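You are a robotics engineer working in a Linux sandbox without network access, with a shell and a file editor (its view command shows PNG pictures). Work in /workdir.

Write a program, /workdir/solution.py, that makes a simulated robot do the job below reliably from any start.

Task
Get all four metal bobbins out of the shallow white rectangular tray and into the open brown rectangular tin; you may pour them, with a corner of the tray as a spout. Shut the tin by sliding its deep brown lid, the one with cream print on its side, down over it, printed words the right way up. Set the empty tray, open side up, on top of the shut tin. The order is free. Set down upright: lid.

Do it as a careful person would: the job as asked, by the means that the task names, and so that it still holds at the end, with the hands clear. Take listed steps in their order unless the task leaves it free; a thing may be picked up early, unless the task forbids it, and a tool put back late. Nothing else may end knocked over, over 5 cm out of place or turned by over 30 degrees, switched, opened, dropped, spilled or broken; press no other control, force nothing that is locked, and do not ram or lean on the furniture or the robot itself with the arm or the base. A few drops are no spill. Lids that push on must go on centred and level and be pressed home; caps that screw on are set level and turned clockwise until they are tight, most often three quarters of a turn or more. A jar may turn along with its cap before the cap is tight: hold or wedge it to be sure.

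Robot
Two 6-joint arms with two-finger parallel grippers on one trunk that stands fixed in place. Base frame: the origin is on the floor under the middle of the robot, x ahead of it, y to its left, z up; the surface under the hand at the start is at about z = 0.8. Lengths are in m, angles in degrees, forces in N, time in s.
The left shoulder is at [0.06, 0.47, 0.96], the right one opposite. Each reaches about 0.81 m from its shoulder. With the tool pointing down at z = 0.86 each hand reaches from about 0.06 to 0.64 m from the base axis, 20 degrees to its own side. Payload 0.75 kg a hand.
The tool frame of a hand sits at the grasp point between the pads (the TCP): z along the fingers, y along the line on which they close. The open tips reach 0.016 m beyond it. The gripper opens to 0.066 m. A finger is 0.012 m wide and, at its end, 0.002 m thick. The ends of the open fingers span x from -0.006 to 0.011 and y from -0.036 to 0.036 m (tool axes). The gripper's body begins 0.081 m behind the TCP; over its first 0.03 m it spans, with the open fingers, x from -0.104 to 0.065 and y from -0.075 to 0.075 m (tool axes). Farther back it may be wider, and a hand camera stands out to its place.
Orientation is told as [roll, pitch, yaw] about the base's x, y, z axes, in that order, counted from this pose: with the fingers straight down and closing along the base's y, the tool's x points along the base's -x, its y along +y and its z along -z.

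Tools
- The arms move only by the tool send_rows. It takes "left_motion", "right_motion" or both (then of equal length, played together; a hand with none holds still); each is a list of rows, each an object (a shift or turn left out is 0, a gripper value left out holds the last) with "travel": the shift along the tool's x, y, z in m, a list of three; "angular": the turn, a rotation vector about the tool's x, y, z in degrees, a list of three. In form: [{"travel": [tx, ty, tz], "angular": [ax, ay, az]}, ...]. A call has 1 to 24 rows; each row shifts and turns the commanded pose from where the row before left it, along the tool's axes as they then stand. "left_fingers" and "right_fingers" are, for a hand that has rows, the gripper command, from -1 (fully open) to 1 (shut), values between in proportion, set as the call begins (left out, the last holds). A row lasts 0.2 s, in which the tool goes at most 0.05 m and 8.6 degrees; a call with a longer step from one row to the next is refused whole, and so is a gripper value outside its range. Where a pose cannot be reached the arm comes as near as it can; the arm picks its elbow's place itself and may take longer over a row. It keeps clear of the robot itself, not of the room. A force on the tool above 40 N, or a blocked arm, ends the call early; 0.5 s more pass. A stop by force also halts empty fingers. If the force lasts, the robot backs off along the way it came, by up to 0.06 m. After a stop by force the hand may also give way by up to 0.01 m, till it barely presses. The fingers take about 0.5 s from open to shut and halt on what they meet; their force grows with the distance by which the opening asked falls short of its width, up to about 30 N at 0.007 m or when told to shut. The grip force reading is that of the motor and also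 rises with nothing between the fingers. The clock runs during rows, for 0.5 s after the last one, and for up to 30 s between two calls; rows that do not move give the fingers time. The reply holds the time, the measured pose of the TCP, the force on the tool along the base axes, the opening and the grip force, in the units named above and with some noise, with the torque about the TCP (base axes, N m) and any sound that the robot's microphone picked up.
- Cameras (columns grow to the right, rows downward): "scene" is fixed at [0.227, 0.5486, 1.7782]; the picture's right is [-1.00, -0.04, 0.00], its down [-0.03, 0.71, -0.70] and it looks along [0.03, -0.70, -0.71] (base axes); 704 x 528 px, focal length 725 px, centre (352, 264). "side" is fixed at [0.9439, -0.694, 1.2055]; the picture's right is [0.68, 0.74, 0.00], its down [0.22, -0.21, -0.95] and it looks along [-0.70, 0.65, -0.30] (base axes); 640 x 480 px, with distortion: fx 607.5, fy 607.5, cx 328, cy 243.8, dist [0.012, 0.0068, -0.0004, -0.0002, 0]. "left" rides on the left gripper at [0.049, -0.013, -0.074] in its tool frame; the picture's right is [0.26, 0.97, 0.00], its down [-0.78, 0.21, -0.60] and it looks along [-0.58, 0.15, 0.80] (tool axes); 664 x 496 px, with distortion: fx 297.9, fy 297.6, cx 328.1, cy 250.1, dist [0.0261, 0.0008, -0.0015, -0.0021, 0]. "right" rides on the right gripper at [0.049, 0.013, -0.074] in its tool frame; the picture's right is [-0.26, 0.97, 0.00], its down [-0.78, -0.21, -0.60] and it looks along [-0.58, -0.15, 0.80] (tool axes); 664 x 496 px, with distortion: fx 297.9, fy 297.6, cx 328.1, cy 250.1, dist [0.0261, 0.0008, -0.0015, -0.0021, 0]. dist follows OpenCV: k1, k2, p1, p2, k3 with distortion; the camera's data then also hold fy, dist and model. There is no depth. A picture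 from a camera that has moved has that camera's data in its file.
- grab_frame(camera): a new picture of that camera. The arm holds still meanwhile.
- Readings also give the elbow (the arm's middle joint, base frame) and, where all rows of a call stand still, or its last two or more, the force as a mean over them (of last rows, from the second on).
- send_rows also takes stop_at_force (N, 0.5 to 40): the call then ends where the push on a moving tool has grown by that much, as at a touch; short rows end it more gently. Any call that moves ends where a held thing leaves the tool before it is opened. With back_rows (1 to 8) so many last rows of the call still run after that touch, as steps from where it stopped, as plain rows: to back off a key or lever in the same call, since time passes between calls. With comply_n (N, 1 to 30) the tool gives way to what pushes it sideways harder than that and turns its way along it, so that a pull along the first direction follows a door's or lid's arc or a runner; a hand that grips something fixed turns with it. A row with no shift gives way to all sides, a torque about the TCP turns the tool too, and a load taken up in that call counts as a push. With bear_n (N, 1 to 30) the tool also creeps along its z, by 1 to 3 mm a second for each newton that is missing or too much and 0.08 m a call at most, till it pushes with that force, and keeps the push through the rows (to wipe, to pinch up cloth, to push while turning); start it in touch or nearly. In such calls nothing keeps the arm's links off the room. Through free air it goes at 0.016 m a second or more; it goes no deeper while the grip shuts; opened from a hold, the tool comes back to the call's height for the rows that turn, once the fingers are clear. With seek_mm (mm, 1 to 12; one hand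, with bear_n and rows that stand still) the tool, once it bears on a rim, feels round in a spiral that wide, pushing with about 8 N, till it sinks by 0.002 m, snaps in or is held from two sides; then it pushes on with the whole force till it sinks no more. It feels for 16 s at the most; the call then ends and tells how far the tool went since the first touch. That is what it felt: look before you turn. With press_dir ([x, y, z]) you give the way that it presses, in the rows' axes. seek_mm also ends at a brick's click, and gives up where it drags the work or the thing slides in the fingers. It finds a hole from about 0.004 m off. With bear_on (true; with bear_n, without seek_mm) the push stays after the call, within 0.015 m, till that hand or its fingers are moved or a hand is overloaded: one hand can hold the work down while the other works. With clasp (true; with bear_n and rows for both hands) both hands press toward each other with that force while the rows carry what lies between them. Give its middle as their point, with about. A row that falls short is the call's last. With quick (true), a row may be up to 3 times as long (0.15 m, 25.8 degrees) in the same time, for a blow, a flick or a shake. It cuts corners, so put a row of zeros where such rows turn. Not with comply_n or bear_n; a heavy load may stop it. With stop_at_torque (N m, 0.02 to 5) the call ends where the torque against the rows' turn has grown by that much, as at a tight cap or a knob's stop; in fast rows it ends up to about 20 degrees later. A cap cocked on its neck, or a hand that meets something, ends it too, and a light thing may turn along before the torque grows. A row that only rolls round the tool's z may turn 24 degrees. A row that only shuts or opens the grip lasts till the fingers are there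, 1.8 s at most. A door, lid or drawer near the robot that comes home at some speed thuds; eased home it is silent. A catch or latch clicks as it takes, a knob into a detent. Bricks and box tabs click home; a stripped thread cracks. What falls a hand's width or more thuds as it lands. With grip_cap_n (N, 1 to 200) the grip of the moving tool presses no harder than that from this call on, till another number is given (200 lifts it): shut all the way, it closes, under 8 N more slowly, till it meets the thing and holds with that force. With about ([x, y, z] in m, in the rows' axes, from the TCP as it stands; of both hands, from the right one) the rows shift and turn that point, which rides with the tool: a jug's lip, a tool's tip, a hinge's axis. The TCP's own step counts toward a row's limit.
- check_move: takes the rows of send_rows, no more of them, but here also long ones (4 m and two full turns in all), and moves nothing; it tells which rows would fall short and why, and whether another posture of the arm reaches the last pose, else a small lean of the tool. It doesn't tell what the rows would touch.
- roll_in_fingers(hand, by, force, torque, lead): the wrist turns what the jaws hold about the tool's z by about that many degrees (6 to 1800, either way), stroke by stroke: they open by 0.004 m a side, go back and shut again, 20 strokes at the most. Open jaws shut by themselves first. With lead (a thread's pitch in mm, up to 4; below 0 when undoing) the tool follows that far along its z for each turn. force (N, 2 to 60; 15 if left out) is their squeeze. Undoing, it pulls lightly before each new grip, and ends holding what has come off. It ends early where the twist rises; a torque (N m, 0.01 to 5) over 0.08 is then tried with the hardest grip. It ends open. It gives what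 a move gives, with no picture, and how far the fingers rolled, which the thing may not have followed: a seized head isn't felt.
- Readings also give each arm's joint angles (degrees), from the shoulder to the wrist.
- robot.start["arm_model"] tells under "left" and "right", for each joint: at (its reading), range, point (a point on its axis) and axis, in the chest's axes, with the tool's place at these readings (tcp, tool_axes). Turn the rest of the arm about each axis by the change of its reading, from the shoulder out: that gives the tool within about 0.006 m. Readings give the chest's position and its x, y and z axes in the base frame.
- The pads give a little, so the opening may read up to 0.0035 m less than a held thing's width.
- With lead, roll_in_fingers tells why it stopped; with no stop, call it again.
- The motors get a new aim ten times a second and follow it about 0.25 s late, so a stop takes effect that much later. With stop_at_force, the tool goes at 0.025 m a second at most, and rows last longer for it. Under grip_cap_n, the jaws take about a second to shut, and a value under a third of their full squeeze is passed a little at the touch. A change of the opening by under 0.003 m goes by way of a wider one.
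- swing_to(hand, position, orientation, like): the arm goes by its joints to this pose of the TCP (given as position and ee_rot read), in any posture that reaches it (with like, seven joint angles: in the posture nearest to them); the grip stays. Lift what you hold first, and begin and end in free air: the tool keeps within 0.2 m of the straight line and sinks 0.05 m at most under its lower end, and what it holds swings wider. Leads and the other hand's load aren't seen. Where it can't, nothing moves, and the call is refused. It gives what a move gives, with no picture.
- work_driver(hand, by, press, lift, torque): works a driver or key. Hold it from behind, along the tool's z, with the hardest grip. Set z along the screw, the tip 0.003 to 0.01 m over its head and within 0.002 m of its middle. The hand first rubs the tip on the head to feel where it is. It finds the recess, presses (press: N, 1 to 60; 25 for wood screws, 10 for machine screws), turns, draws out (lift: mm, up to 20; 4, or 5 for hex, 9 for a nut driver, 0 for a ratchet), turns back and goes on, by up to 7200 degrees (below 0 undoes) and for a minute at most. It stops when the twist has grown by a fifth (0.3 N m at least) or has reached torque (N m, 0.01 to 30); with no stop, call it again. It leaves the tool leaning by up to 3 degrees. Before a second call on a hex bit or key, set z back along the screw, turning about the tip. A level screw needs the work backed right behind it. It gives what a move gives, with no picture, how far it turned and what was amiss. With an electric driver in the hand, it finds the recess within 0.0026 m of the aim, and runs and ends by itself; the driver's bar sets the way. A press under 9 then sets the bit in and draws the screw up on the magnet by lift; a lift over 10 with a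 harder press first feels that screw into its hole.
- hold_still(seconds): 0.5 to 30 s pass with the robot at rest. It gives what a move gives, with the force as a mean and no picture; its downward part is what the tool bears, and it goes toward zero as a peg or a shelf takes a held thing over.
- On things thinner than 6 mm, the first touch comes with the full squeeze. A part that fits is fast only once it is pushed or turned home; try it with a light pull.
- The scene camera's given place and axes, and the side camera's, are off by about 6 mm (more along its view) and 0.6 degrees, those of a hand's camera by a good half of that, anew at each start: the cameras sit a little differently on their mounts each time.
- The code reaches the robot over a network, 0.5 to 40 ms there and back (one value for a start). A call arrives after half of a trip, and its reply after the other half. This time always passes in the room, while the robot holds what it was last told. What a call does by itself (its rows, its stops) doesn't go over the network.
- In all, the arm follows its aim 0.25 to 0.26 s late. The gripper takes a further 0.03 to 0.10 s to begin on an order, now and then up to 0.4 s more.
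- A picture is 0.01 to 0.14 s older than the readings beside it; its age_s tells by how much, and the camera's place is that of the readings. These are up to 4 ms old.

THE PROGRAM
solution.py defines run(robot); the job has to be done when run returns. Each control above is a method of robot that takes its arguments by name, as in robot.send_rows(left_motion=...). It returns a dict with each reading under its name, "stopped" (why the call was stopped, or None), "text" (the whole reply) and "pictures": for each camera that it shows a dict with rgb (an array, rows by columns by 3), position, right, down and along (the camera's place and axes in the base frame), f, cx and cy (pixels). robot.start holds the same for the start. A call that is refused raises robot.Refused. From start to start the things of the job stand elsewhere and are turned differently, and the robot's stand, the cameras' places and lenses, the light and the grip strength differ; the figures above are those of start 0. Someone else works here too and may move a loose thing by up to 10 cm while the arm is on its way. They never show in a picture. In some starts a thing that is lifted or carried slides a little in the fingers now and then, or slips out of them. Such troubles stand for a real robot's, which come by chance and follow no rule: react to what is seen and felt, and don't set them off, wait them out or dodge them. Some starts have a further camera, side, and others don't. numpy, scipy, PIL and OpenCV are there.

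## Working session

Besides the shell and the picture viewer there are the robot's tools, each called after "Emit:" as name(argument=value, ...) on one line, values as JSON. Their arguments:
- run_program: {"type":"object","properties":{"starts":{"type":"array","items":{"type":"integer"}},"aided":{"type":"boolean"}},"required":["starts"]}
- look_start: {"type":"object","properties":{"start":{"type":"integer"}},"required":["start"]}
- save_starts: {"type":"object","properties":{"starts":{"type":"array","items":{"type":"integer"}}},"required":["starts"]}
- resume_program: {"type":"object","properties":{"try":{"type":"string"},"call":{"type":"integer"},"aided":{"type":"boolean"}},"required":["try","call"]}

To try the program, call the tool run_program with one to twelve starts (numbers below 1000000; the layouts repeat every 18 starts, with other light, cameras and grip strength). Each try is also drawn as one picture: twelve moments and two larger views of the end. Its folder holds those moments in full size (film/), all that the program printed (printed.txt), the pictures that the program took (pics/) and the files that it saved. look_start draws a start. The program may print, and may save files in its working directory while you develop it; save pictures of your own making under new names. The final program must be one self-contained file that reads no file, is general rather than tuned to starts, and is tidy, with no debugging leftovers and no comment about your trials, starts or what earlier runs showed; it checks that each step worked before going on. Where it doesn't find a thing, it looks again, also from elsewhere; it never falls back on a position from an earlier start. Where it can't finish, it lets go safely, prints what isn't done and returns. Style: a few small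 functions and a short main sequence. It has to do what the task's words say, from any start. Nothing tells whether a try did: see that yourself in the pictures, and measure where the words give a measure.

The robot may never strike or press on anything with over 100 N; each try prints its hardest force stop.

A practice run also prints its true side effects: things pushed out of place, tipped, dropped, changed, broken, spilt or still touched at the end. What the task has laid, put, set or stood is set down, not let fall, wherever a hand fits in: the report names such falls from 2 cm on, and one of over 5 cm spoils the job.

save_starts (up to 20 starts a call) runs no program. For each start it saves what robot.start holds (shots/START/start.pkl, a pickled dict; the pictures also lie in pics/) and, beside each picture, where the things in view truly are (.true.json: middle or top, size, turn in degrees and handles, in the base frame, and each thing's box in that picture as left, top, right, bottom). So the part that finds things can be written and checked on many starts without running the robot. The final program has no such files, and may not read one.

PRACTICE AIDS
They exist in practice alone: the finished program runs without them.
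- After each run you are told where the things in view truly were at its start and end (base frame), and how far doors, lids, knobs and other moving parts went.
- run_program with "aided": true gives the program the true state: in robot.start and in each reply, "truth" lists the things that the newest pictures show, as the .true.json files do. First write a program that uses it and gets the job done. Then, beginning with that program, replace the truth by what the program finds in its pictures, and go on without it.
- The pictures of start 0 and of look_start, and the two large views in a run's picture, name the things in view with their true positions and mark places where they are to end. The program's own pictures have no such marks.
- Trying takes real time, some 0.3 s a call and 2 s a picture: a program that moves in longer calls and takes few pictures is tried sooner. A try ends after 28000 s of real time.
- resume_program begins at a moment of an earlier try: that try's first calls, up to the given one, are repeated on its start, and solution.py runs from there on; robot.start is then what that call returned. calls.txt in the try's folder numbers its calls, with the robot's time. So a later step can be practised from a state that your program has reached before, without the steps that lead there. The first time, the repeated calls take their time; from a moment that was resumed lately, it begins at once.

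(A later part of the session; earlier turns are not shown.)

```bash
cd /workdir; cat src/c_vision.py src/d_world.py
```

```text
# ---------------------------------------------------------------- pictures

# Weights on log(r, g, b) that make a thing stand out: from the table, and else from other things.
BROWN = np.float32([[2, -2.6, .2], [-.5, 0, 0]])
WHITE = np.float32([[-1, 0, 1.3]])
DARK = np.float32([[-.35, -.35, -.1]])
SIDES = np.array([[1., 0, 0], [0, 1, 0], [-1, 0, 0], [0, -1, 0]])
WALL, FLOOR = .003, .004
EDGE_ON, MIRROR = -.04, .36  # a glossy wall seen between these cosines mirrors the table


class Box:
    """A thing with a rounded rectangular outline; its frame is in the middle of its foot.

    Each of its lines is (inset, height, low, high): it shows while the cosine between its
    side's normal and the line of sight lies between low and high.
    """

    def __init__(self, name, size, radius, tint, lines, hollow=False):
        self.name, self.size, self.radius = name, np.array(size), radius
        self.tint, self.lines, self.hollow = tint, lines, hollow
        self.rims = np.vstack([ring(size[0], size[1], radius, z) for z in (0, size[2])])
        self.sides = [(normal, normal * self.size / 2, np.cross(UP, normal),
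                       abs(np.cross(UP, normal) @ self.size) / 2 - radius - .001) for normal in SIDES]

    def gap(self, points):
        """Distance of points from the outline as seen from above, below zero inside."""
        beyond = np.abs(points[..., :2]) - self.size[:2] / 2 + self.radius
        return np.linalg.norm(np.maximum(beyond, 0), axis=-1) + np.minimum(beyond.max(-1), 0) - self.radius

    def clearance(self, points, inside=False):
        """Least distance of points from the walls, on their outer or inner side."""
        gaps = -self.gap(points) - WALL if inside else self.gap(points)
        return np.maximum(gaps, points[:, 2] - self.size[2]).min()

    def contour(self, eye):
        """Points and directions of the outline as seen from this place, and which of them surely show."""
        points, ways, sure = [], [], []
        for (normal, middle, way, half), (inset, z, low, high) in itertools.product(self.sides, self.lines):
            row = middle - inset * normal + z * UP + np.linspace(-half, half, int(half / .002) + 3)[:, None] * way
            facing = unit(eye - row) @ normal
            shows = (facing > low) & (facing < high)
            points.append(row[shows])
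            ways.append(np.tile(way, (shows.sum(), 1)))
            sure.append((facing[shows] < EDGE_ON) | (z < .02))
        for signs in itertools.product((1, -1), repeat=2) if self.size[2] > .03 else ():
            axis = np.r_[signs * (self.size[:2] / 2 - self.radius), 0]
            sight = unit(eye - axis - self.size / 2 * UP)
            facing = signs * sight[:2]
            if facing.prod() < 0 and facing.max() > MIRROR:
                normal = unit(np.cross(UP, sight))
                sign = np.sign(normal[:2] @ signs)
                heights = np.linspace(.004, self.size[2] - .006, 16)[:, None]
                points.append(axis + sign * self.radius * normal + heights * UP)
                ways.append(np.tile(sign * UP, (16, 1)))
                sure.append(np.ones(16, bool))
        return np.vstack(points), np.vstack(ways), np.concatenate(sure)


TIN = Box('tin', (.118, .05, .075), .005, BROWN, [(0, .0745, -1, .03), (WALL, .0745, .03, 1), (0, 0, MIRROR, 1)], True)
LID = Box('lid', (.126, .058, .074), .005, BROWN, [(0, .073, -1, .12), (0, 0, MIRROR, 1)])
LYING = Box('lid', (.126, .074, .058), .002, BROWN, [(0, .0575, -1, .12), (0, 0, MIRROR, 1)], None)
UPTURNED = Box('lid', LID.size, .005, BROWN, [(0, .0735, -1, .03), (WALL, .0735, .03, 1), (0, 0, MIRROR, 1)], True)
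ENDWISE = Box('lid', (.074, .058, .126), .002, BROWN, [(0, .1255, -1, .12), (0, 0, MIRROR, 1)], None)
TRAY = Box('tray', (.11, .075, .012), .007, WHITE, [(0, .0115, -1, 1)], True)
BOBBIN = Box('bobbin', (.021, .021, .011), .0105, WHITE, [])
LID_FORMS = [LID, LYING, UPTURNED, ENDWISE]  # how the lid may land if it falls


class Fingers:
    """The fingers at an opening, in the tool frame, as their own camera sees them."""
    tint = DARK
    OUTLINE = np.array([[15.6, 17.6, -20], [8.3, 1.7, 16.4], [6, .1, 15.2], [-1.2, 0, 15.1], [-21.3, 5.6, -40]]) / 1000
    BLADE = np.array([[9.5, 3, 17.5], [7, -1, 16.5], [-2, -1, 16.5], [-2, 3, 16.5], [16.5, 19, -20],
                      [19, 1, -20], [-32, 7, -66], [-30, 30, -50], [17, 30, -40], [20, 5, -60]]) / 1000
    ROOT = np.array([[x, y, z] for x, z in ((18, -26), (24, -34), (28, -43), (30, -55), (0, -50))
                     for y in (3, 46)]) / 1000

    def __init__(self, width):
        self.parts, points, ways = [], [], []
        for sign in (-1, 1):
            outline, *parts = [(part + [0, width / 2, 0]) * [1, sign, 1]
                               for part in (self.OUTLINE, self.BLADE, self.ROOT)]
            self.parts += parts
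            for first, count in ((0, 14), (2, 6), (3, 14)):
                way = outline[first + 1] - outline[first]
                points.append(outline[first] + way * np.linspace(.12, .88, count)[:, None])
                ways.append(np.tile(sign * unit(way), (count, 1)))
        self.edges = np.vstack(points), np.vstack(ways), np.ones(sum(map(len, points)), bool)

    def contour(self, eye):
        return self.edges


def sample(image, pixels, outside=0):
    rows = pixels.reshape(len(pixels), -1, 2).astype(np.float32)
    values = cv2.remap(image, rows, None, cv2.INTER_LINEAR, borderValue=outside)
    return values.reshape(pixels.shape[:-1] + image.shape[2:])


class View:
    """A picture with the lens distortion taken out."""

    def __init__(self, camera, picture, arm=None):
        self.camera, self.arm = camera, arm
        self.angles = arm.q if arm else None
        self.given = pose(picture['position'])
        self.given[:3, :3] = Rot.from_matrix(np.c_[picture['right'], picture['down'], picture['along']]).as_matrix()
        self.focal = np.array([picture['f'], picture.get('fy', picture['f'])])
        self.centre = np.array([picture['cx'], picture['cy']]) - .5
        rgb = np.asarray(picture['rgb'])
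        lens = np.c_[np.r_[np.diag(self.focal), [[0, 0]]], np.r_[self.centre, 1]]
        maps = cv2.initUndistortRectifyMap(lens, np.array(picture.get('dist', [0.] * 5)), None, lens,
                                           rgb.shape[1::-1], cv2.CV_32FC1)
        self.rgb = np.float32(cv2.remap(rgb, *maps, cv2.INTER_CUBIC, borderMode=cv2.BORDER_REPLICATE))
        self.blind = cv2.remap(np.zeros(rgb.shape[:2], np.uint8), *maps, cv2.INTER_NEAREST, borderValue=1)

    def coarse(self, factor):
        """The same view with larger pixels, for what is very near."""
        view, scale = copy.copy(self), 1 / factor
        view.rgb, blind = (cv2.resize(np.float32(image), None, fx=scale, fy=scale, interpolation=cv2.INTER_AREA)
                           for image in (self.rgb, self.blind))
        view.blind = np.uint8(blind > .5)
        view.focal, view.centre = self.focal / factor, (self.centre + .5) / factor - .5
        return view

    def pixels(self, M, points):
        """Where the points of a frame M (given in the camera's frame) show."""
        points = apply(M, points)
        return points[..., :2] / np.maximum(points[..., 2:], .004) * self.focal + self.centre

    def cover(self, M, points, margin=0):
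        hull = cv2.convexHull(self.pixels(M, points).astype(np.int32))
        cv2.fillConvexPoly(self.blind, hull, 1)
        cv2.polylines(self.blind, [hull], True, 1, 2 * margin + 1)

    def slopes(self, tint, blur):
        """Gradient of the tint, scaled to the height of a step."""
        level = cv2.GaussianBlur(np.log(self.rgb + 12) @ tint[0], (0, 0), blur)
        slopes = np.dstack([cv2.Sobel(level, -1, 1, 0), cv2.Sobel(level, -1, 0, 1)]) * (blur * 2.5 / 8)
        return slopes * (1 - self.blind[..., None])

    def outline(self, M, shape):
        """Points of the shape's outline, their pixels, the outward normals there and which surely show."""
        points, ways, sure = shape.contour(inv(M)[:3, 3])
        pixels = self.pixels(M, points)
        along = unit(self.pixels(M, points + ways * 1e-4) - pixels)
        return points, pixels, np.c_[-along[:, 1], along[:, 0]], sure

    def edges(self, pixels, normals, reach, tint):
        """For each pixel: how far along its normal the best edge is, its weight, and whether it is in sight."""
        steps = np.arange(-reach - 2, reach + 2.01, .5)
        across = np.c_[-normals[:, 1], normals[:, 0]][:, None, None] * np.array([-1.5, 0, 1.5])[:, None]
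        strips = pixels[:, None, None] + steps[:, None, None] * normals[:, None, None] + across
        rgb, blind = sample(self.rgb, strips).mean(2), sample(self.blind, strips, 1).max(2) > 0
        level = np.log(rgb + 12) @ tint.T
        jump = np.linalg.norm(rgb[:, 5:-3] - rgb[:, 3:-5], axis=2)
        contrast = jump / (np.linalg.norm(rgb[:, 4:-4], axis=2) + 40)
        merit = np.sqrt(np.clip((level[:, :-8] - level[:, 8:]).max(2) / .4, 0, 1) * np.clip(contrast / .12, 0, 1.5))
        merit *= ~(blind[:, :-8] | blind[:, 4:-4] | blind[:, 8:])
        merit[:, 1:-1] *= (jump[:, 1:-1] >= jump[:, :-2]) & (jump[:, 1:-1] > jump[:, 2:])
        merit[:, [0, -1]] = 0
        steps, rows = steps[4:-4], np.arange(len(pixels))
        best = np.maximum(np.argmax(merit * np.sqrt(jump) * np.exp(-.5 * (steps / reach) ** 2), 1), 1)
        before, peak, after = (jump[rows, best + k] for k in (-1, 0, 1))
        offsets = steps[best] + .25 * np.clip((before - after) / np.minimum(before - 2 * peak + after, -1e-6), -1, 1)
        weights = np.minimum(merit[rows, best], 1)
        return offsets, weights * (weights > .3), ~blind[:, blind.shape[1] // 2]

    def fit(self, shape, M, spread, reach, step=np.zeros(6), least=.55):
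        """Fits the shape's outline to the edges, near the pose M with this covariance.

        The share tells how much of the outline in sight, taken as at least this part of it, lies on edges.
        """
        prior = np.linalg.inv(spread)
        for reach in np.geomspace(reach, 2.5, 4).tolist() + [2.5]:
            T = M @ nudge(step)
            points, pixels, normals, sure = self.outline(T, shape)
            offsets, weights, in_sight = self.edges(pixels, normals, reach, shape.tint)
            seen = apply(T, points)
            pull = normals * self.focal
            pull = np.c_[pull, -np.sum(pull * seen[:, :2], 1) / seen[:, 2]] / seen[:, 2:] @ T[:3, :3]
            J = np.c_[pull, np.radians(np.cross(points, pull))]
            change, scale = np.zeros(6), max(reach / 4, .6)
            for slack in (3, 3, 1, 1, 1, 1):
                misses = offsets - J @ change
                trust = weights * np.where(sure, 1, .3) / (1 + (misses / scale / slack) ** 2) ** 2 / (2 * scale) ** 2
                information = J.T @ (trust[:, None] * J) + prior
                change = np.linalg.solve(information, J.T @ (trust * offsets) - prior @ step)
            step = step + change
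        hits = (weights > 0) & (abs(misses) < .9)
        due = hits | sure
        return SimpleNamespace(step=step, spread=np.linalg.inv(information), strain=step @ prior @ step,
                               points=points[hits], share=hits.sum() / max(np.sum(due & in_sight), least * due.sum()))

    def resembles(self, M, box):
        """Whether the top is white for the tray, brown and smooth for the lid, brown with edges for the tin.

        While the lid is in the hand, the tin cannot be mistaken for it and needs no edges.
        """
        pixels = self.pixels(M, grid(np.arange(-27, 28) * .002, np.arange(-10, 11) * .002, box.size[2]))
        level = np.log(sample(cv2.GaussianBlur(self.rgb, (0, 0), 1), pixels) + 12)
        level[sample(self.blind, pixels, 1) > 0] = np.nan
        red, green, blue = np.nanmedian(np.vstack([*level, np.zeros(3)]), 0)
        if box is TRAY:
            return abs(red - green) < .18 and abs(green - blue) < .3
        if self.arm and self.arm.load is LID:
            return red >= green
        bends = np.concatenate([abs(np.diff(level.mean(2), 2, axis)).ravel() for axis in (0, 1)])
        return red >= green and box.hollow in (None, np.nanpercentile(np.r_[bends, 0], 95) > .06)

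    def shows_rim(self, M, box):
        """Whether the edge of the box's top is brighter than the shade just inside it."""
        rings = [ring(*(box.size[:2] - inset / 500), box.radius, box.size[2]) for inset in (1, 2.5, 4, 6, 8)]
        level = np.log(sample(self.rgb, self.pixels(M, rings)).mean(2) + 12)
        return np.median(level[:2].max(0) - level[2:].min(0)) > .07

    def scan(self, eye, box, level, xs, ys, yaws):
        """How well the box, standing at this level, matches the picture on a grid of places and yaws."""
        feet = grid(xs, ys, level).reshape(-1, 3)
        distance = np.linalg.norm(feet.mean(0) + box.size * UP - eye[:3, 3])
        slopes = self.slopes(box.tint, max(1.3, .7 * (xs[1] - xs[0]) * self.focal[0] / distance))
        scores = np.zeros((len(feet), len(yaws)))
        for k, yaw in enumerate(yaws):
            turn = spin(yaw)
            for normal, middle, way, half in box.sides:
                middles = feet + apply(turn, middle)
                facing = unit(eye[:3, 3] - middles - box.size / 2 * UP) @ apply(turn, normal)
                middles[:, 2] += box.size[2] * ((facing < MIRROR) | (box is TRAY))
                first, last = (self.pixels(inv(eye), middles + apply(turn, way) * end) for end in (-half, half))
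                along = unit(last - first)
                row = first[:, None] + (last - first)[:, None] * np.linspace(0, 1, 6)[:, None]
                found = sample(slopes, np.clip(row, -9, 9999))
                scores[:, k] += np.clip(found[..., 0] * along[:, 1:] - found[..., 1] * along[:, :1], -.1, .3).mean(1)
        return scores.reshape(len(xs), len(ys), len(yaws))

    def search(self, eye, box, level, low, high, count):
        """The likeliest places (x, y, yaw) of the box between two corners of the table."""
        xs, ys = (np.arange(a, b, .007) for a, b in zip(low, high))
        yaws = np.arange(0, 180, 10)
        scores, places = self.scan(eye, box, level, xs, ys, yaws), []
        fine = np.linspace(-1, 1, 9)
        for _ in range(count):
            i, j, k = np.unravel_index(scores.argmax(), scores.shape)
            scores[max(i - 2, 0):i + 3, max(j - 2, 0):j + 3] = -1
            axes = xs[i] + .008 * fine, ys[j] + .008 * fine, yaws[k] + 9 * fine
            best = np.unravel_index(self.scan(eye, box, level, *axes).argmax(), (9, 9, 9))
            places.append(np.array([axis[n] for axis, n in zip(axes, best)]))
        return places

    def bobbins(self, eye, middle, radius, least=.5):
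        """Feet of the bobbins that stand around this place, known by their rim and their hole."""
        steps = np.arange(-radius, radius, .0005)
        feet = middle + grid(steps, steps, 0)
        pixels = self.pixels(inv(eye), feet + BOBBIN.size * UP)
        level = cv2.GaussianBlur(np.log(sample(self.rgb, pixels) + 12), (0, 0), 1)
        slopes = np.stack(np.gradient(level, axis=(0, 1)), -1) * (sample(self.blind, pixels, 1) == 0)[..., None, None]
        scores = 0
        for angle in np.linspace(0, np.pi, 16, endpoint=False):
            way = np.array([np.cos(angle), np.sin(angle)])
            edge = np.tanh((abs(slopes @ way) - abs(slopes @ [-way[1], way[0]])).mean(2) / .02)
            for (size, weight), sign in itertools.product(((21, .7), (6.2, .3)), (1, -1)):
                scores += np.roll(edge, np.rint(sign * size * way).astype(int), (0, 1)) * weight / 32
        scores = cv2.GaussianBlur(scores, (0, 0), 1)
        highest = cv2.dilate(scores, cv2.getStructuringElement(cv2.MORPH_ELLIPSE, (69, 69)))
        peaks = (scores > least) & (scores == highest)
        return list(feet[peaks][np.argsort(-scores[peaks])])


# ---------------------------------------------------------------- what is known

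def spreads(mm, degrees):
    return np.r_[np.ones(3) * mm / 1000, np.ones(3) * degrees]


class World:
    """Kalman filter over the places of the things and the errors of the arms and cameras."""

    def __init__(self):
        doubts = {'play': [.06, .12, .15, .2, .2, .2]}
        for camera in ('scene', 'side'):
            doubts[camera] = spreads([6, 6, 12], .7)
        for hand in ('left', 'right'):
            doubts[hand + ' joints'] = [.6, .8, 1, 2, 1.5, 2, 1, 1]
            doubts[hand] = spreads([4, 4, 6], .35)
        for box in (TIN, LID, TRAY):
            doubts[box.name] = [.03, .03, 15]
        ends = np.cumsum([len(doubt) for doubt in doubts.values()])
        self.slots = {name: np.arange(end - len(doubts[name]), end) for name, end in zip(doubts, ends)}
        self.doubts = np.concatenate(list(doubts.values()))
        self.x, self.P = np.zeros(ends[-1]), np.diag(self.doubts ** 2)
        self.levels = {}  # foot heights of the things that have been found

    def forget(self, name, value):
        slots = self.slots[name]
        self.x[slots], self.P[slots], self.P[:, slots] = value, 0, 0
        self.P[slots, slots] = self.doubts[slots] ** 2

    def put(self, box, place, level=TABLE):
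        self.forget(box.name, place)
        self.levels = {other: self.levels[other] for other in self.others(box)} | {box: level}

    def others(self, box):
        return [other for other in self.levels if other.name != box.name]

    def pose(self, box, x=None):
        place = (self.x if x is None else x)[self.slots[box.name]]
        return pose((*place[:2], self.levels[box]), (0, 0, place[2]))

    def joint_errors(self, arm, q, x=None):
        """True less read joint angles: fixed offsets, and sag under the arm's weight."""
        errors = (self.x if x is None else x)[self.slots[arm.hand + ' joints']]
        points = arm.chain.links(q)[1]
        levers = np.linalg.norm((points[4] - points[1:3])[:, :2], axis=1) / .3
        return errors[:6] + np.r_[0, errors[6:] * (levers - [1.5, 1]), 0, 0, 0]

    def mount(self, view, x=None):
        """Pose of a hand's camera in its tool frame."""
        error = (self.x if x is None else x)[self.slots[view.camera]]
        return inv(view.arm.chain.forward(view.angles)) @ view.given @ nudge(error)

    def eye(self, view, x=None):
        """True pose of the camera that took this view."""
        x = self.x if x is None else x
        if not view.arm:
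            return view.given @ nudge(x[self.slots[view.camera]])
        q = view.angles + self.joint_errors(view.arm, view.angles, x) + x[self.slots['play']]
        return view.arm.chain.forward(q) @ self.mount(view, x)

    def measure(self, view, shape, model, names, reach, step=np.zeros(6), floor=spreads([.25, .25, .4], [.5, .5, .15])):
        """Fits a shape whose pose in the camera is model(x); the result can be given to absorb."""
        M, H = model(self.x), np.zeros((6, len(self.x)))
        for slot in np.concatenate([self.slots[name] for name in names]):
            x = self.x.copy()
            x[slot] += self.doubts[slot] / 100
            H[:, slot] = twist(inv(M) @ model(x)) * 100 / self.doubts[slot]
        expected = H @ self.P @ H.T + np.diag(floor ** 2)
        fit = view.fit(shape, M, expected, reach, step)
        fit.gain, fit.expected = self.P @ H.T @ np.linalg.inv(expected), expected
        return fit

    def absorb(self, fit, bias=np.zeros(6)):
        """Takes in a fit that may be off by about this much, as when it follows the wrong edge of a rim."""
        prior, posterior = np.linalg.inv([fit.expected, fit.spread])
        discount = np.linalg.inv(np.eye(6) + (posterior - prior) * bias ** 2)
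        spread = np.linalg.inv(prior + discount @ (posterior - prior))
        self.x = self.x + fit.gain @ spread @ discount @ posterior @ fit.step
        self.P = self.P - fit.gain @ (fit.expected - spread) @ fit.gain.T

    def measure_box(self, view, box, place=None):
        names = [box.name, view.camera] + (['play', view.camera + ' joints'] if view.arm else [])
        step = np.zeros(6)
        if place is not None:
            step = twist(inv(self.pose(box)) @ pose((*place[:2], self.levels[box]), (0, 0, place[2])))
            step[5] = wrap(step[5], 180)
        reach = max(5, .005 * view.focal[0] / (self.eye(view)[2, 3] - self.levels[box] - box.size[2]))
        fit = self.measure(view, box, lambda x: inv(self.eye(view, x)) @ self.pose(box, x), names, reach, step)
        if not view.resembles(inv(self.eye(view)) @ self.pose(box) @ nudge(fit.step), box):
            fit.share /= 2
        return fit

    def calibrate(self, view, fingers):
        """Finds how a hand's camera sits from the fingers in its picture, if they show clearly."""
        steps = np.arange(-15, 16) * .0006
        shifts = np.stack(np.meshgrid(steps, steps, steps[::2] * 1.7), -1).reshape(-1, 1, 3)
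        M = inv(self.mount(view))
        points, _, normals, _ = view.outline(M, fingers)
        slopes = sample(view.slopes(DARK, 2.5), view.pixels(M, points + shifts))
        shift = shifts[np.clip(-np.sum(slopes * normals, 2), 0, .4).mean(1).argmax(), 0]
        fit = self.measure(view, fingers, lambda x: inv(self.mount(view, x)), [view.camera], 4,
                           np.r_[shift, 0, 0, 0], spreads(.15, .2))
        if fit.share > .82:
            self.absorb(fit)
        return fit.share > .82

    def place(self, box):
        return self.x[self.slots[box.name]].copy()

    def suppose(self, view, box, place, level):
        """The fit that the box would have at a new place."""
        trial = copy.copy(self)
        trial.x, trial.P = self.x.copy(), self.P.copy()
        trial.put(box, place, level)
        return trial.measure_box(view, box)

    def guesses(self, view, box, level, low, high, count):
        """Free places in the view that look like the box, with their fits, the best first."""
        taken = [self.place(other) for other in self.others(box) if abs(self.levels[other] - level) < .01]
        found = [(place, self.suppose(view, box, place, level))
                 for place in view.search(self.eye(view), box, level, low, high, count)
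                 if all(apart(place, other) > .04 for other in taken)]
        return sorted(found, key=lambda guess: -merit(guess[1]))

    def likeliest(self, view, forms, level, near, radius):
        """Which of a box's forms the view shows best near a place; in doubt the first."""
        def match(form):
            guesses = self.guesses(view, form, level, near[:2] - radius, near[:2] + radius, 2)
            return max((merit(fit) for _, fit in guesses), default=0) + .1 * (form is forms[0])
        return max(forms, key=match) if forms[1:] else forms[0]

    def discover(self, view, box, level, near, radius):
        """Where the view surely shows the box near a place, or None."""
        for place, fit in self.guesses(view, box, level, near[:2] - radius, near[:2] + radius, 2):
            expected = self.levels.get(box) == level and apart(place, self.place(box)) < .04
            if sound(fit) and min(sides_seen(fit)) > 0 and (expected or sum(sides_seen(fit)) > 2):
                place[2] = self.place(box)[2] + wrap(place[2] - self.place(box)[2], 180)
                return place
        return None

    def spot(self, view, box, near=None, radius=.13, level=None):
        """Looks for the box in a view, where it was and then around; tells whether it was seen."""
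        level = level or self.levels.get(box, TABLE)
        known = self.levels.get(box) == level
        fit = self.measure_box(view, box) if known else None
        if not (known and sound(fit)):
            near = self.place(box) if near is None else near
            place = self.discover(view, box, level, near, radius) if radius else None
            if place is None:
                return False
            fit = self.measure_box(view, box, place) if known and apart(place, self.place(box)) < .04 else None
            if fit is None or not sound(fit):
                self.put(box, place, level)
                fit = self.measure_box(view, box)
        self.absorb(fit, spreads([.8, .8, 3], [1, 1, .3]))
        return True


def merit(fit):
    return fit.share - fit.strain / 50


def sound(fit):
    return fit.share > .8 and fit.strain < 14


def sides_seen(fit):
    """How many of the long sides, and how many of the ends, lie on edges."""
    x, y = fit.points[:, :2].T
    return [sum(np.sum((abs(along) < half) & (sign * across > 0)) > 5 for sign in (1, -1))
            for along, across, half in ((x, y, .05), (y, x, .02))]
```

```bash
cd /workdir; cat src/e_cell.py
```

```text
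# ---------------------------------------------------------------- looking and planning

AREA = np.array([[.15, -.62], [.66, .42]])  # the part of the table where things are sought
CRUISE = TABLE + .1                         # at this height a hand and its load pass over everything
LOW = TABLE + .03                           # and at this one over the bare table
OPENINGS = {'lid': OPEN, 'tray': .022, 'bobbin': .033}  # to take a thing
RELEASES = {'lid': OPEN, 'tray': .010, 'bobbin': .030}  # and to let it go
BODY = np.vstack([grid(np.linspace(-.104, .065, 9), np.linspace(-.075, .075, 8), z).reshape(-1, 3)
                  for z in (-.081, -.1, -.12)])  # the gripper's body, in the tool frame


def hand_points(opening):
    """Points on the fingers and on the gripper's body, in the tool frame."""
    depths = np.arange(0, 86, 4)
    outer = np.interp(depths, [0, 36, 56, 97], [2, 18, 26, 42])
    fingers = [[2.5 + x * min(3.75 + .36 * depth, 25), sign * (opening * 500 + y * thick), 16 - depth]
               for depth, thick in zip(depths, outer) for x in (-1, 0, 1) for y in (0, 1) for sign in (-1, 1)]
    return np.vstack([np.array(fingers) / 1000, BODY])


def bulk(arm, T):
    """Points on the hand and its load, with the tool at this pose."""
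    load = [apply(arm.held, arm.load.rims)] if arm.load else []
    return apply(T, np.vstack([hand_points(arm.width if arm.load else OPEN), *load]))


def flying(arm, T, level):
    """The pose, raised or lowered so that the hand or its load reaches down to this level."""
    return shifted(T, UP * (level - bulk(arm, T)[:, 2].min()))


def aloft(arm, T):
    """The pose, raised as far as is needed to pass over everything."""
    return max(T, flying(arm, T, CRUISE), key=lambda T: T[2, 3])


def stretching(arm, T):
    """Cost of a nearly straight arm, whose friction reads as a large force."""
    return (max(np.linalg.norm(arm.wrist(T)) - .53, 0) / .035) ** 2


def twisting(arm, T):
    """Cost of turning the wrist away from its middle and of stretching the arm."""
    return (wrap(heading(T @ FLIP) - bearing(arm.wrist(T))) / 120) ** 2 + stretching(arm, T)


def crowding(clearance):
    """Cost of passing things at this distance."""
    return max(.004 - clearance, 0) * 2000 + max(.012 - clearance, 0) * 50


def in_sight(arm, distance):
    """A place this far ahead of the tool that its camera sees past the fingers and their load."""
    if arm.load is not LID:
        return .022 - .2 * distance, 0, distance
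    swung = np.clip(-3 * arm.held[0, 2], 0, 1)  # the lid's end toward the camera
    camera = np.array([.049, -.013 * arm.side, -.074])
    sight = np.array([-.186 - .16 * swung, -(.563 + .15 * swung) * arm.side, 1])
    return camera + sight * (distance - camera[2])


class Cell:
    """The robot with what it knows."""

    def __init__(self, robot):
        self.robot, self.world = robot, World()
        self.arms = [Arm(robot, self.world, hand) for hand in ('right', 'left')]
        self.overview = [View(camera, picture) for camera, picture in robot.start['pictures'].items()
                         if camera in ('scene', 'side')]
        self.out = list(self.arms)  # the arms that are not parked
        self.surveyed = set()
        self.loose = 4              # bobbins that have not been put into the tin
        self.mishaps = 0            # since the last thing that went well

    def choose(self, options, what):
        """The cheapest option whose poses its arm reaches; after mishaps others get a chance too."""
        chance = np.random.default_rng(self.mishaps)
        for option in sorted(options, key=lambda option: option.cost + chance.random() * min(self.mishaps, 4) / 2):
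            if all(option.arm.solve(T, 6) is not None for T in option.poses):
                return option
        raise OutOfReach(f'no arm reaches {what}')

    def holder(self, thing):
        return next((arm for arm in self.arms if arm.load is thing), None)

    def rise(self, arm, way=UP, level=CRUISE):
        missing = level - bulk(arm, arm.pose())[:, 2].min()
        if missing > 0:
            arm.withdraw(way, (missing + .005) / way[2])

    def skim(self, arm, goal):
        """Carries the load to a pose, low over the table, where a slip does no harm, till something is in the way."""
        way = [arm.pose(q) for q in np.linspace(arm.q, arm.need(goal), 13)[1:-1]]
        low = list(itertools.takewhile(lambda T: arm.solve(T) is not None and self.clearance(bulk(arm, T)) > .025,
                                       [flying(arm, T, LOW) for T in way]))
        high = [flying(arm, T, CRUISE + .01) for T in way[len(low):]]
        if low:
            arm.travel(*low)
        self.rise(arm)
        arm.travel(*[T for T in high if arm.solve(T) is not None], goal)

    def unload(self, arm):
        """Notes that the load is no longer held, and where it was last; it has yet to be seen there."""
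        T = arm.pose() @ arm.held
        if arm.load is not BOBBIN:
            self.world.forget(arm.load.name, (*apply(T, arm.load.size * UP / 2)[:2], bearing(T[:, 1]) - 90))
        arm.load = None

    def let_go(self, arm):
        top = apply(arm.pose() @ arm.held, arm.load.rims)[:, 2].max()
        arm.grip(RELEASES[arm.load.name])
        self.unload(arm)
        self.rise(arm, -arm.pose()[:3, 2], max(CRUISE, top + .015))

    def park(self, arm):
        if arm in self.out:
            self.rise(arm)
            arm.travel(pinching((.33, .42 * arm.side, 1.09), 0))
            self.out.remove(arm)

    def use(self, arm):
        for other in self.arms:
            if other is not arm:
                self.park(other)
        self.out = [arm] if arm else []
        return arm

    def photo(self, camera, arm=None):
        return View(camera, self.robot.grab_frame(camera=camera)['pictures'][camera], arm)

    def look_over(self):
        """Takes new pictures with the fixed cameras, with the empty hands out of the way."""
        self.use(next((arm for arm in self.arms if arm.load), None))
        self.overview = [self.photo(view.camera) for view in self.overview]

    def look(self, arm):
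        """A view from the arm's camera, with the fingers and their load blanked out."""
        view = self.photo(arm.hand, arm)
        fingers = Fingers(arm.width)
        self.world.forget('play', 0)
        if not arm.calibrated and arm.opening == OPEN:
            arm.calibrated = self.world.calibrate(view, fingers)
        M = inv(self.world.mount(view))
        for part in fingers.parts:
            view.cover(M, part)
        if arm.load:
            if arm.load is not BOBBIN:
                self.follow_load(view, M)
            view.cover(M @ arm.held, arm.load.rims, 4)
        return view

    def follow_load(self, view, M):
        """Measures how the load has slid or turned between the fingertips."""
        arm = view.arm
        pinch = inv(arm.held) @ pose(PINCH - .005 * UP)
        slips = np.diag([.005, .0005, .006, 3 if arm.load is TRAY else .3, 6, .5]) / 100
        ways = np.array([twist(pinch @ nudge(slip) @ inv(pinch)) for slip in slips]) * 100
        view = view.coarse(2)
        fit = max((view.fit(arm.load, M @ arm.held, ways.T @ ways, 14, sunk * ways[2] + turned * ways[4], .25)
                   for sunk in (0, .8, 1.6) for turned in (0, -1.2, 1.2)), key=merit)
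        if fit.share > .55:
            arm.held = arm.held @ nudge(fit.step)

    def top(self, box):
        return apply(self.world.pose(box), box.size * UP)

    def overlook(self, arms, target, height, turn=0, like=None):
        """Brings a camera over a target, with the tool turned like a given pose if it can, and gives its view."""
        options = []
        for arm, lean, yaw in itertools.product(arms, (0, 10, 20, 30, 40), range(-180, 180, 20)):
            outward = arm.outward(target)
            T = pinching(target, bearing(outward) + turn) if like is None else like
            T = pose(turn=np.cross(outward, UP) * lean) @ spin(yaw) @ T
            T = aloft(arm, shifted(T, target - apply(T, in_sight(arm, height))))
            cost = lean / 10 + abs(yaw) / 30 + np.linalg.norm(target - arm.shoulder) + 4 * (arm not in self.out)
            options.append(SimpleNamespace(cost=cost + stretching(arm, T) / 2, arm=arm, poses=[T]))
        plan = self.choose(options, 'a place to look from')
        arm = self.use(plan.arm)
        arm.travel(plan.poses[0], opening=None if arm.load else OPEN)
        return self.look(arm)

    def hints(self, box):
        """Places and levels where the box may be: as last known, on another, as the fixed cameras suggest, all over."""
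        last, level = self.world.place(box), self.world.levels.get(box, TABLE)
        if last.any():
            yield last, level
            yield from [(np.r_[self.top(other)[:2], last[2]], self.top(other)[2])
                        for other in self.world.others(box) if other is not TRAY]
            self.look_over()
        level = level if level < TABLE + .01 else TABLE
        guesses = [guess for view in self.overview for guess in self.world.guesses(view, box, level, *AREA, 5)[:2]]
        for place, fit in sorted(guesses, key=lambda guess: -guess[1].share):
            yield place, level
        for y in (-.2, 0, .2, -.4):
            yield np.array([.38, y, 0]), level

    def seek(self, forms, place, level, radius=.13):
        """Gives a view of the first form near a place, or the second of two that agree on another form, or None."""
        target, sighted = np.r_[place[:2], level + forms[0].size[2]], {}
        for height, turn in ((.15, 0), (.2, 70), (.17, -30)):
            view = self.overlook(self.arms, target, height, like=pinching(target, wrap(place[2] + turn, 180)))
            box = self.world.likeliest(view, forms, level, place, radius)
            if view.arm.calibrated and self.world.spot(view, box, place, radius, level):
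                if box is forms[0] or box in sighted and apart(sighted[box], self.world.place(box)) < .012:
                    return view
                sighted[box] = self.world.place(box)
        for box in sighted:
            self.world.levels.pop(box, None)
        return None

    def locate(self, box):
        """Finds the box; gives the view that shows it."""
        forms = LID_FORMS if box in LID_FORMS and self.world.place(box).any() else [box]
        for place, level in self.hints(box):
            with contextlib.suppress(OutOfReach):
                if view := self.seek(forms, place, level):
                    if box not in self.world.levels:
                        raise Trouble(f'the {box.name} has turned over')
                    return view
        raise Trouble(f'the {box.name} is not to be found')

    def know(self, *boxes):
        for box in boxes:
            if box not in self.world.levels and not self.holder(box):
                self.locate(box)

    def survey(self, arm, *boxes):
        """Looks at each box from several sides, once, which also shows the errors of that arm."""
        for box in boxes:
            if (arm, box) not in self.surveyed:
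                for height, turn in ((.2, -80), (.14, 80)):
                    self.watch(self.overlook([arm], self.top(box), height, turn), box)
                self.surveyed.add((arm, box))

    def watch(self, view, box):
        """Brings all known things up to date with a view; tells whether it shows the box."""
        return box in [other for other in sorted(self.world.levels, key=lambda other: other is not box)
                       if self.world.spot(view, other, radius=.13 if other is box else 0)]

    def confirm(self, arm, box, like, height=.125):
        """Takes a last look at the box before the hand goes there; it must be where it was."""
        before = self.world.pose(box)
        if not self.watch(self.overlook([arm], self.top(box), height, like=like), box):
            self.locate(box)
            self.watch(self.overlook([arm], self.top(box), height + .02, like=like), box)
        change = twist(inv(before) @ self.world.pose(box))
        if np.linalg.norm(change[:3]) > .015 or abs(change[5]) > 8:
            raise Trouble(f'the {box.name} has been moved')

    def clearance(self, points, but=None, inside=None):
        """Least distance of points from the things on the table."""
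        return min([1] + [box.clearance(apply(inv(self.world.pose(box)), points), box is inside)
                          for box in self.world.levels if box is not but])
```

```bash
cd /workdir; cat src/f_steps.py
```

```text
# ---------------------------------------------------------------- the job

# Where each box is pinched, and the yaw of the tool there, in its own frame.
PINCHES = {TRAY: [((0, .036, .003), 0), ((0, -.036, .003), 0), ((.0535, 0, .003), 90), ((-.0535, 0, .003), 90)],
           **{lid: [((0, 0, lid.size[2] - .026), 0)] for lid in LID_FORMS}}
WIDTHS = {'lid': (.053, .062), 'tray': (EMPTY, .006), 'bobbin': (.007, .0212)}  # as read when held
LEANS = range(-40, 41, 10)  # about the line on which the fingers close
SEAT = TABLE + .004  # height of the lid's foot on the shut tin
# The tilted lid's low corner is hooked over a corner of the tin. It nudges the tin along its length
# while that tilt is taken out, then across. Each row holds how far it has gone along and across
# and how deep it is (mm), and its tilt across and along (degrees).
HOOK = [(-12, -14, -18, 22, 9), (-11, -12, -4, 22, 9), (-9, -10, 7, 22, 9), (-6, -8, 12, 22, 9),
        (-1, -7, 13, 22, 9), (2.5, -7, 13, 22, 8), (4, -7, 13, 22, 5.5), (5.5, -7, 13, 22, 3),
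        (5, -6, 12, 22, 0), (4.5, -2, 10.5, 21, 0), (4.5, 2, 9.5, 18, 0), (4.5, 4, 9.5, 14, 0),
        (4.5, 5.5, 9.5, 10, 0), (4.5, 7, 10, 6.5, 0), (4.5, 7.5, 13, 3.5, 0), (4.5, 7, 19, 0, 0),
        *[(4, 6.5, depth, 0, 0) for depth in (29, 41, 53, 63, 70, 75)]]
# Fingertips that bear on the lying lid's upper edge and go this way roll it over: beyond its middle, and high (mm).
ROLL = [(26, 58), (33, 59), (40, 59), (47, 58), (54, 56), (61, 54), (67, 50), (74, 46), (80, 40), (85, 34), (105, 36)]
# One fingertip bears on the upside-down tray while the other lifts its near wall over the far edge.
# Each row holds how far the tray has turned and the tool leans (degrees), and the opening (mm).
TIP = [(0, 8, 56), (7, 1, 56), (14, -6, 53), (22, -14, 53), (30, -21, 50), (38, -29, 50), (46, -37, 50), (54, -44, 47),
       (62, -52, 47), (68, -58, 47), *[(angle, -64, 44) for angle in (74, 83, 92, 101, 112)]]


def hooking():
    """The lid's paths onto the tin, in the tin's frame."""
    for sx, sy, flip in itertools.product((1, -1), (1, -1), (0, 180)):
        signs = np.array([sx, sy, -1])
        corner = TIN.size * signs * [-.5, -.5, -1]
        middle = pose((LID.size / 2 - WALL) * [sx, sy, 0]) @ spin(flip)
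        yield [pose(corner + signs * row[:3] / 1000, (0, -sx * row[4], 0)) @ pose(turn=(sy * row[3], 0, 0)) @ middle
               for row in HOOK]


def lowering(T):
    """The path straight down to a pose."""
    return [shifted(T, UP * gap) for gap in (.022, .012, .005, 0)]


def placings(cell, arm, held, frame, paths):
    """Options to lead a held box along one of the paths, which are given in this frame, with the hand above it."""
    for path in paths:
        tools = [frame @ step @ inv(held) for step in path]
        if tools[-1][2, 2] < -.55:
            body = cell.clearance(apply(tools[-1], BODY))
            yield SimpleNamespace(cost=twisting(arm, tools[1]) + twisting(arm, tools[-1]) + crowding(body), arm=arm,
                                  path=path, poses=[shifted(tools[0], UP * .02), tools[-1]] + tools[::4])


def takings(cell, box, base, paths):
    """Options to pick the box up such that it can be led along one of the paths, given in the base's frame."""
    points = hand_points(OPENINGS[box.name])
    for (place, yaw), flip, lean in itertools.product(PINCHES[box], (0, 180), LEANS):
        grip = pinching(place, yaw + flip, apply(spin(yaw), (0, lean, 0)))
        T = cell.world.pose(box) @ grip
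        cost = abs(lean) / 10 + yaw / 180 + crowding(cell.clearance(apply(T, points), box))
        for arm in cell.arms:
            for then in placings(cell, arm, inv(grip), cell.world.pose(base), paths):
                yield SimpleNamespace(cost=cost + twisting(arm, T) + then.cost, arm=arm, grip=grip,
                                      poses=[T, T @ pose(-.1 * UP), shifted(T, .1 * UP)] + then.poses)


def seize(cell, arm, thing, source, grip):
    """Brings the fingers down around a thing, shuts them and lifts it."""
    goal = source @ grip
    distance = CRUISE + .01 - goal[2, 3] if thing in (TRAY, BOBBIN) else .06
    arm.approach(goal, -goal[:3, 2], distance, OPENINGS[thing.name])
    arm.settle(goal)
    arm.grip(0)
    low, high = WIDTHS[thing.name]
    if not low < arm.width < high:
        raise Trouble(f'the fingers missed the {thing.name}')
    arm.load, arm.held, arm.source = thing, inv(grip), source
    cell.world.levels.pop(thing, None)
    cell.rise(arm, level=LOW if thing is TRAY else CRUISE)


def take(cell, box, base, paths):
    """Picks the box up, unless it is held, for one of the paths; gives the arm that holds it."""
    cell.know(base, box)
    if not cell.holder(box):
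        cell.survey(cell.choose(takings(cell, box, base, paths), f'the {box.name}').arm, base, box)
        plan = cell.choose(takings(cell, box, base, paths), f'the {box.name}')
        cell.confirm(plan.arm, box, plan.poses[0])
        seize(cell, plan.arm, box, cell.world.pose(box), plan.grip)
    return cell.holder(box)


def set_down(cell, arm, path):
    """Leads the load along a path and lets it go where it rests at the end."""
    start = aloft(arm, shifted(path[0], UP * .02) @ inv(arm.held))
    if arm.load is TRAY:
        cell.skim(arm, start)
    else:
        arm.travel(start)
    cell.look(arm)
    try:
        arm.glide([step @ inv(arm.held) for step in path])
    except Trouble:
        if (arm.pose() @ arm.held)[2, 3] > path[-1][2, 3] + .018:
            raise
    cell.let_go(arm)


def bring(cell, box, base, paths):
    """Takes the box and leads it along one of the paths onto the base."""
    world, arm = cell.world, take(cell, box, base, paths)
    plan = cell.choose(placings(cell, arm, arm.held, world.pose(base), paths), f'the {base.name}')
    if box is LID:
        cell.confirm(arm, base, plan.poses[1])
    world.forget(base.name, world.place(base))
    set_down(cell, arm, world.pose(base) @ np.array(plan.path))


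def free_spots(cell, box):
    """Roomy places for a box, those near the tin first, each as two poses across the nearer arm's reach."""
    spots = [(place, cell.clearance(place[None], box))
             for place in grid((.34, .4), np.arange(-.4, .4, .04), TABLE).reshape(-1, 3)]
    spots.sort(key=lambda spot: abs(spot[0][1] - cell.world.place(TIN)[1]) - 5 * min(spot[1], .13))
    for place in [place for place, room in spots if room > .08]:
        arm = min(cell.arms, key=lambda arm: apart(arm.shoulder, place))
        yield [pose(place, (0, 0, bearing(arm.outward(place)) + across)) for across in (90, -90)]


def fetch(cell, box, rest=np.eye(4)):
    """Moves a box to the best free spot that an arm gets it to, and sets it down there in this pose."""
    cell.know(box)
    for spot in free_spots(cell, box):
        paths = [lowering(T @ rest) for T in spot]
        try:
            arm = cell.holder(box) or take(cell, box, box, inv(cell.world.pose(box)) @ np.array(paths))
            plan = cell.choose(placings(cell, arm, arm.held, np.eye(4), paths), 'a free spot')
        except OutOfReach:
            continue
        return set_down(cell, arm, plan.path)
    raise OutOfReach(f'no arm gets the {box.name} to a free spot')


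def put_back(cell, arm):
    set_down(cell, cell.use(arm), lowering(arm.source))


def bobbin_grips(cell, arm, foot, others):
    """Options to pinch a bobbin."""
    points = hand_points(OPENINGS['bobbin'])
    for yaw, lean in itertools.product(cell.world.place(TRAY)[2] + np.arange(0, 360, 15), LEANS):
        T = pinching(foot + UP * (.003 + abs(lean) / 15000), yaw, apply(spin(yaw), (0, lean, 0)))
        near = apply(T, points)
        clearance = min([cell.clearance(near, inside=TRAY if foot[2] > TABLE else None)]
                        + [BOBBIN.clearance(near - other) for other in others if other is not foot])
        yield SimpleNamespace(cost=abs(lean) / 10 + twisting(arm, T) + crowding(clearance), arm=arm, foot=foot,
                              poses=[T, T @ pose(-.1 * UP), shifted(T, .1 * UP)])


def bobbin_drops(cell, arm):
    """Options to let a bobbin go deep in the tin."""
    tin = cell.world.pose(TIN)
    points = np.vstack([hand_points(RELEASES['bobbin']), ring(.021, .021, .0105, .016) + PINCH * [1, 1, 0]])
    along = (-.014, .014)[cell.loose % 2]
    for yaw, lean, across, depth in itertools.product((90, -90), range(0, 41, 10), range(-9, 10, 3), (42, 34, 26, 18)):
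        place = apply(tin, (along, across / 1000, TIN.size[2] - depth / 1000))
        T = pinching(place, heading(tin) + yaw, np.cross(arm.outward(place), UP) * lean)
        room = cell.clearance(apply(T, points), inside=TIN) + .0005
        cost = lean / 10 - depth / 10 + twisting(arm, T) + crowding(room)
        yield SimpleNamespace(cost=cost, arm=arm, poses=[T, T @ pose(-.08 * UP)])


def bobbin_arm(cell, place):
    """The arm that gets from this place into the tin most easily."""
    options = []
    for arm in cell.arms:
        try:
            grip, drop = cell.choose(bobbin_grips(cell, arm, place, []), ''), cell.choose(bobbin_drops(cell, arm), '')
            options.append(SimpleNamespace(cost=grip.cost + drop.cost - (cell.out == [arm]), arm=arm, poses=[]))
        except OutOfReach:
            continue
    return cell.choose(options, 'both the bobbins and the tin').arm


def sightings(cell):
    """The feet of the bobbins that one view after another shows: in the tray, then on the table around."""
    world = cell.world
    for turn in (None, -70, 70):
        view = cell.overlook(cell.arms, cell.top(TRAY), .12, turn) if turn else cell.locate(TRAY)
        tray = world.pose(TRAY) if cell.watch(view, TRAY) else None
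        feet = [] if tray is None else view.bobbins(world.eye(view), apply(tray, FLOOR * UP), .075)
        yield [foot for foot in feet if TRAY.gap(apply(inv(tray), foot)) < -.009]
    for part, turn in itertools.product((.5, 0, 1), (-80, 80)):
        middle = part * world.pose(TIN)[:3, 3] + (1 - part) * world.pose(TRAY)[:3, 3]
        view = cell.overlook(cell.arms, middle, .2, turn)
        cell.watch(view, None)
        yield [foot for foot in view.bobbins(world.eye(view), np.r_[middle[:2], TABLE], .16)
               if TIN.gap(apply(inv(world.pose(TIN)), foot)) > .005]


def find_bobbins(cell):
    """Feet of bobbins that are not in the tin; the search goes on while some are not accounted for."""
    return next((feet for feet in sightings(cell) if feet or cell.loose <= 0), [])


def take_bobbin(cell, feet):
    """Picks up one of these bobbins."""
    arm = bobbin_arm(cell, np.mean(feet, 0))
    plan = cell.choose([grip for foot in feet for grip in bobbin_grips(cell, arm, foot, feet)], 'a bobbin')
    cell.survey(arm, TIN, TRAY)
    view = cell.overlook([arm], plan.foot + BOBBIN.size * UP, .1, like=plan.poses[0])
    cell.watch(view, None)
    feet = view.bobbins(cell.world.eye(view), plan.foot, .022, .4)
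    if not feet:
        raise Trouble('the bobbin is no longer there')
    cell.world.forget(TRAY.name, cell.world.place(TRAY))
    seize(cell, arm, BOBBIN, pose(feet[0]), shifted(plan.poses[0], -plan.foot))


def drop_bobbin(cell, arm):
    cell.confirm(arm, TIN, cell.choose(bobbin_drops(cell, arm), 'the tin').poses[0], .095)
    goal = cell.choose(bobbin_drops(cell, arm), 'the tin').poses[0]
    arm.approach(goal, -goal[:3, 2], .07)
    if len(cell.world.measure_box(cell.look(arm), TIN).points) < 6:
        raise Trouble('the tin is not around the fingers')
    cell.loose, cell.mishaps = cell.loose - 1, 0
    cell.let_go(arm)


def fill_tin(cell):
    cell.know(LID, TIN)
    while cell.loose > -4:
        if not cell.holder(BOBBIN):
            feet = find_bobbins(cell)
            if not feet:
                return
            take_bobbin(cell, feet)
        drop_bobbin(cell, cell.holder(BOBBIN))
    raise Trouble('the bobbins do not stay in the tin')


def rollings(cell):
    """Options to roll the lying lid over one of its long edges, best over that toward +y."""
    lid, points = cell.world.pose(LYING), hand_points(OPEN)
    for arm, side, yaw, lean in itertools.product(cell.arms, (1, -1), (90, -90), (-30, -20, -10, 0, 10)):
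        steps = [pinching((0, side * far / 1000, high / 1000), yaw, (side * lean, 0, 0)) for far, high in ROLL]
        path = lid @ np.array(steps)
        cost = 20 * (side < 0) + abs(lean + 3) / 5 + crowding(cell.clearance(apply(path[-2], points), LYING) - .01)
        yield SimpleNamespace(cost=cost + twisting(arm, path[0]) + twisting(arm, path[-1]), arm=arm, steps=steps,
                              poses=[shifted(path[0], .05 * UP), *path])


def roll_lid(cell):
    """Rolls the lying lid onto its rim or its top; should it fall back, the other edge is next."""
    cell.survey(cell.choose(rollings(cell), 'the lid').arm, LYING)
    plan = cell.choose(rollings(cell), 'the lid')
    cell.confirm(plan.arm, LYING, plan.poses[1])
    path = cell.world.pose(LYING) @ np.array(plan.steps)
    del cell.world.levels[LYING]
    cell.world.forget(LID.name, cell.world.place(LID) + [0, 0, 180])
    plan.arm.drag(path)
    cell.rise(plan.arm)


def right_lid(cell):
    """Gives a lid that has tumbled a quarter turn toward standing upright, or moves it where that can be done."""
    if LYING in cell.world.levels:
        roll_lid(cell)
    for lid in (UPTURNED, ENDWISE):
        if lid in cell.world.levels or cell.holder(lid):
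            try:
                fetch(cell, lid, pose(UP * lid.size[0] / 2, (0, 90, 0)) @ pose(-UP * lid.size[2] / 2))
            except OutOfReach:
                fetch(cell, lid)


def is_shut(cell):
    """Whether the lid stands home where the tin was, and the tin nowhere else."""
    world, place = cell.world, cell.world.place(LID)
    if cell.holder(LID) or apart(place, world.place(TIN)) > .04:
        return False
    world.levels.pop(TIN, None)
    if not cell.seek([LID], place, SEAT, .03):
        world.levels[TIN] = TABLE
        return False
    cell.look_over()
    hints = [hint for view in cell.overview
             for hint, fit in world.guesses(view, TIN, TABLE, place[:2] - .14, place[:2] + .14, 3) if sound(fit)]
    if any(cell.seek([TIN], hint, TABLE, .03) for hint in hints):
        del world.levels[LID]
    return LID in world.levels


def shut_tin(cell):
    right_lid(cell)
    if not is_shut(cell):
        bring(cell, LID, TIN, list(hooking()))
        if not is_shut(cell):
            raise Trouble('the tin is not shut')


def tippings(cell, tray):
    """Options to tip the upside-down tray, lying at this pose, over a long edge toward bare table."""
    for arm, side, yaw in itertools.product(cell.arms, (0, 180), (0, 180)):
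        edge = tray @ spin(side) @ pose((0, TRAY.size[1] / 2, 0))
        path = [edge @ pose(apply(pose(turn=(-angle, 0, 0)), (0, -TRAY.size[1], .005)), (lean, 0, 0))
                @ pinching((0, opening / 2000, 0), yaw) for angle, lean, opening in TIP]
        points = np.vstack([apply(edge, TRAY.rims + [0, .06, 0]), *[apply(T, hand_points(OPEN)) for T in path[::2]]])
        if abs(apply(edge, (0, .15, 0))[0] - .4) < .1 and cell.clearance(points, TRAY) > .01:
            yield SimpleNamespace(cost=twisting(arm, path[0]), arm=arm, poses=path)


def slidings(cell, start):
    """Options to slide the upside-down tray from this pose to a spot where it can be tipped."""
    for spot, _ in free_spots(cell, TRAY):
        way, yaw = (spot - start)[:3, 3] * [1, 1, 0], -25 * np.sign(spot[1, 3])
        trays = [shifted(start, way * part) @ spin(wrap(yaw - heading(start), 180) * part)
                 for part in np.linspace(0, 1, 12)]
        with contextlib.suppress(OutOfReach):
            cost = cell.choose(tippings(cell, trays[-1]), '').cost + 20 * abs(np.linalg.norm(way) - .06)
            cost += sum(crowding(cell.clearance(apply(T, TRAY.rims), TRAY)) for T in trays)
            for arm, yaw in itertools.product(cell.arms, (90, -90)):
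                path = np.array(trays) @ pinching(UP * .013, yaw)
                room = cell.clearance(apply(path[0], hand_points(OPEN)), TRAY)
                yield SimpleNamespace(cost=cost + crowding(room) + twisting(arm, path[0]) + twisting(arm, path[-1]),
                                      arm=arm, poses=path)


def tip_over(arm, path):
    """Bears on the upside-down tray and turns it, closing the fingers so that they keep their hold."""
    arm.drag(path[:1])
    surface = arm.pose()[2, 3] - path[0][2, 3]
    for T, (angle, _, opening) in zip(path, TIP):
        arm.creep(shifted(T, UP * (surface - min(.001 + angle / 12000, .004))))
        if opening / 1000 < arm.opening:
            arm.grip(opening / 1000)


def right_tray(cell):
    """Tips the tray back if it has fallen upside down, or slides it to where that can be done."""
    view, tray = cell.locate(TRAY), cell.world.pose(TRAY)
    if view.shows_rim(inv(cell.world.eye(view)) @ tray, TRAY):
        return
    try:
        plan, move = cell.choose(tippings(cell, tray), ''), tip_over
    except OutOfReach:
        plan, move = cell.choose(slidings(cell, tray), 'the tray'), Arm.drag
    cell.survey(plan.arm, TRAY)
    cell.confirm(plan.arm, TRAY, plan.poses[0])
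    move(plan.arm, cell.world.pose(TRAY) @ inv(tray) @ plan.poses)
    cell.world.forget(TRAY.name, (*plan.poses[-1][:2, 3], 0))
    cell.rise(plan.arm, unit(.3 * UP - plan.arm.pose()[:3, 2]))
    raise Trouble('the tray has turned over')


def stack_tray(cell):
    if cell.mishaps and not cell.holder(TRAY):
        right_tray(cell)
    bring(cell, TRAY, LID, [lowering(pose(LID.size * UP, (0, 0, flip))) for flip in (0, 180)])
    on_top = cell.seek([TRAY], cell.world.place(TRAY), cell.top(LID)[2], .03)
    if not on_top or LID.gap(apply(inv(cell.world.pose(LID)), cell.top(TRAY))) > -.012:
        raise Trouble('the tray is not squarely on the tin')


def recover(cell):
    """Gets the hands clear after a mishap."""
    for arm in cell.out:
        if arm.load and arm.width < EMPTY:
            cell.unload(arm)
        if not arm.load and not arm.opening:
            arm.grip(min(arm.width + .012, OPEN))
        cell.rise(arm)


def persist(cell, step, movable):
    """Tries a step till it works.

    A load that has been no use is taken anew; where the arms do not reach, the movable box is fetched nearer.
    """
    cell.mishaps, too_far = 0, False
    while cell.mishaps < 12:
        try:
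            recover(cell)
            holders = [arm for arm in cell.arms if arm.load]
            if holders and (too_far or cell.mishaps % 4 == 3):
                put_back(cell, holders[0])
            elif too_far:
                fetch(cell, movable)
            step(cell)
            return True
        except (Trouble, cell.robot.Refused) as error:
            print(error)
            cell.mishaps, too_far = cell.mishaps + 1, isinstance(error, OutOfReach) and not too_far
    return False


def finish(cell):
    """Sets down what is still held and parks the arms."""
    regardless = contextlib.suppress(Trouble, cell.robot.Refused)
    with regardless:
        recover(cell)
    for arm in cell.arms:
        with regardless:
            if arm.load:
                put_back(cell, arm)
        with regardless:
            if arm.load:
                cell.let_go(arm)
    for arm in cell.arms * 2:
        with regardless:
            cell.park(arm)


def run(robot):
    cell = Cell(robot)
    steps = [(fill_tin, TRAY), (shut_tin, LID), (stack_tray, TRAY)]
    while steps and persist(cell, *steps[0]):
        steps.pop(0)
    finish(cell)
    if cell.loose > 0:
        print(f'not done: {cell.loose} of the bobbins were not seen into the tin')
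    for step, _ in steps:
        print('not done:', step.__name__.replace('_', ' the '))
```

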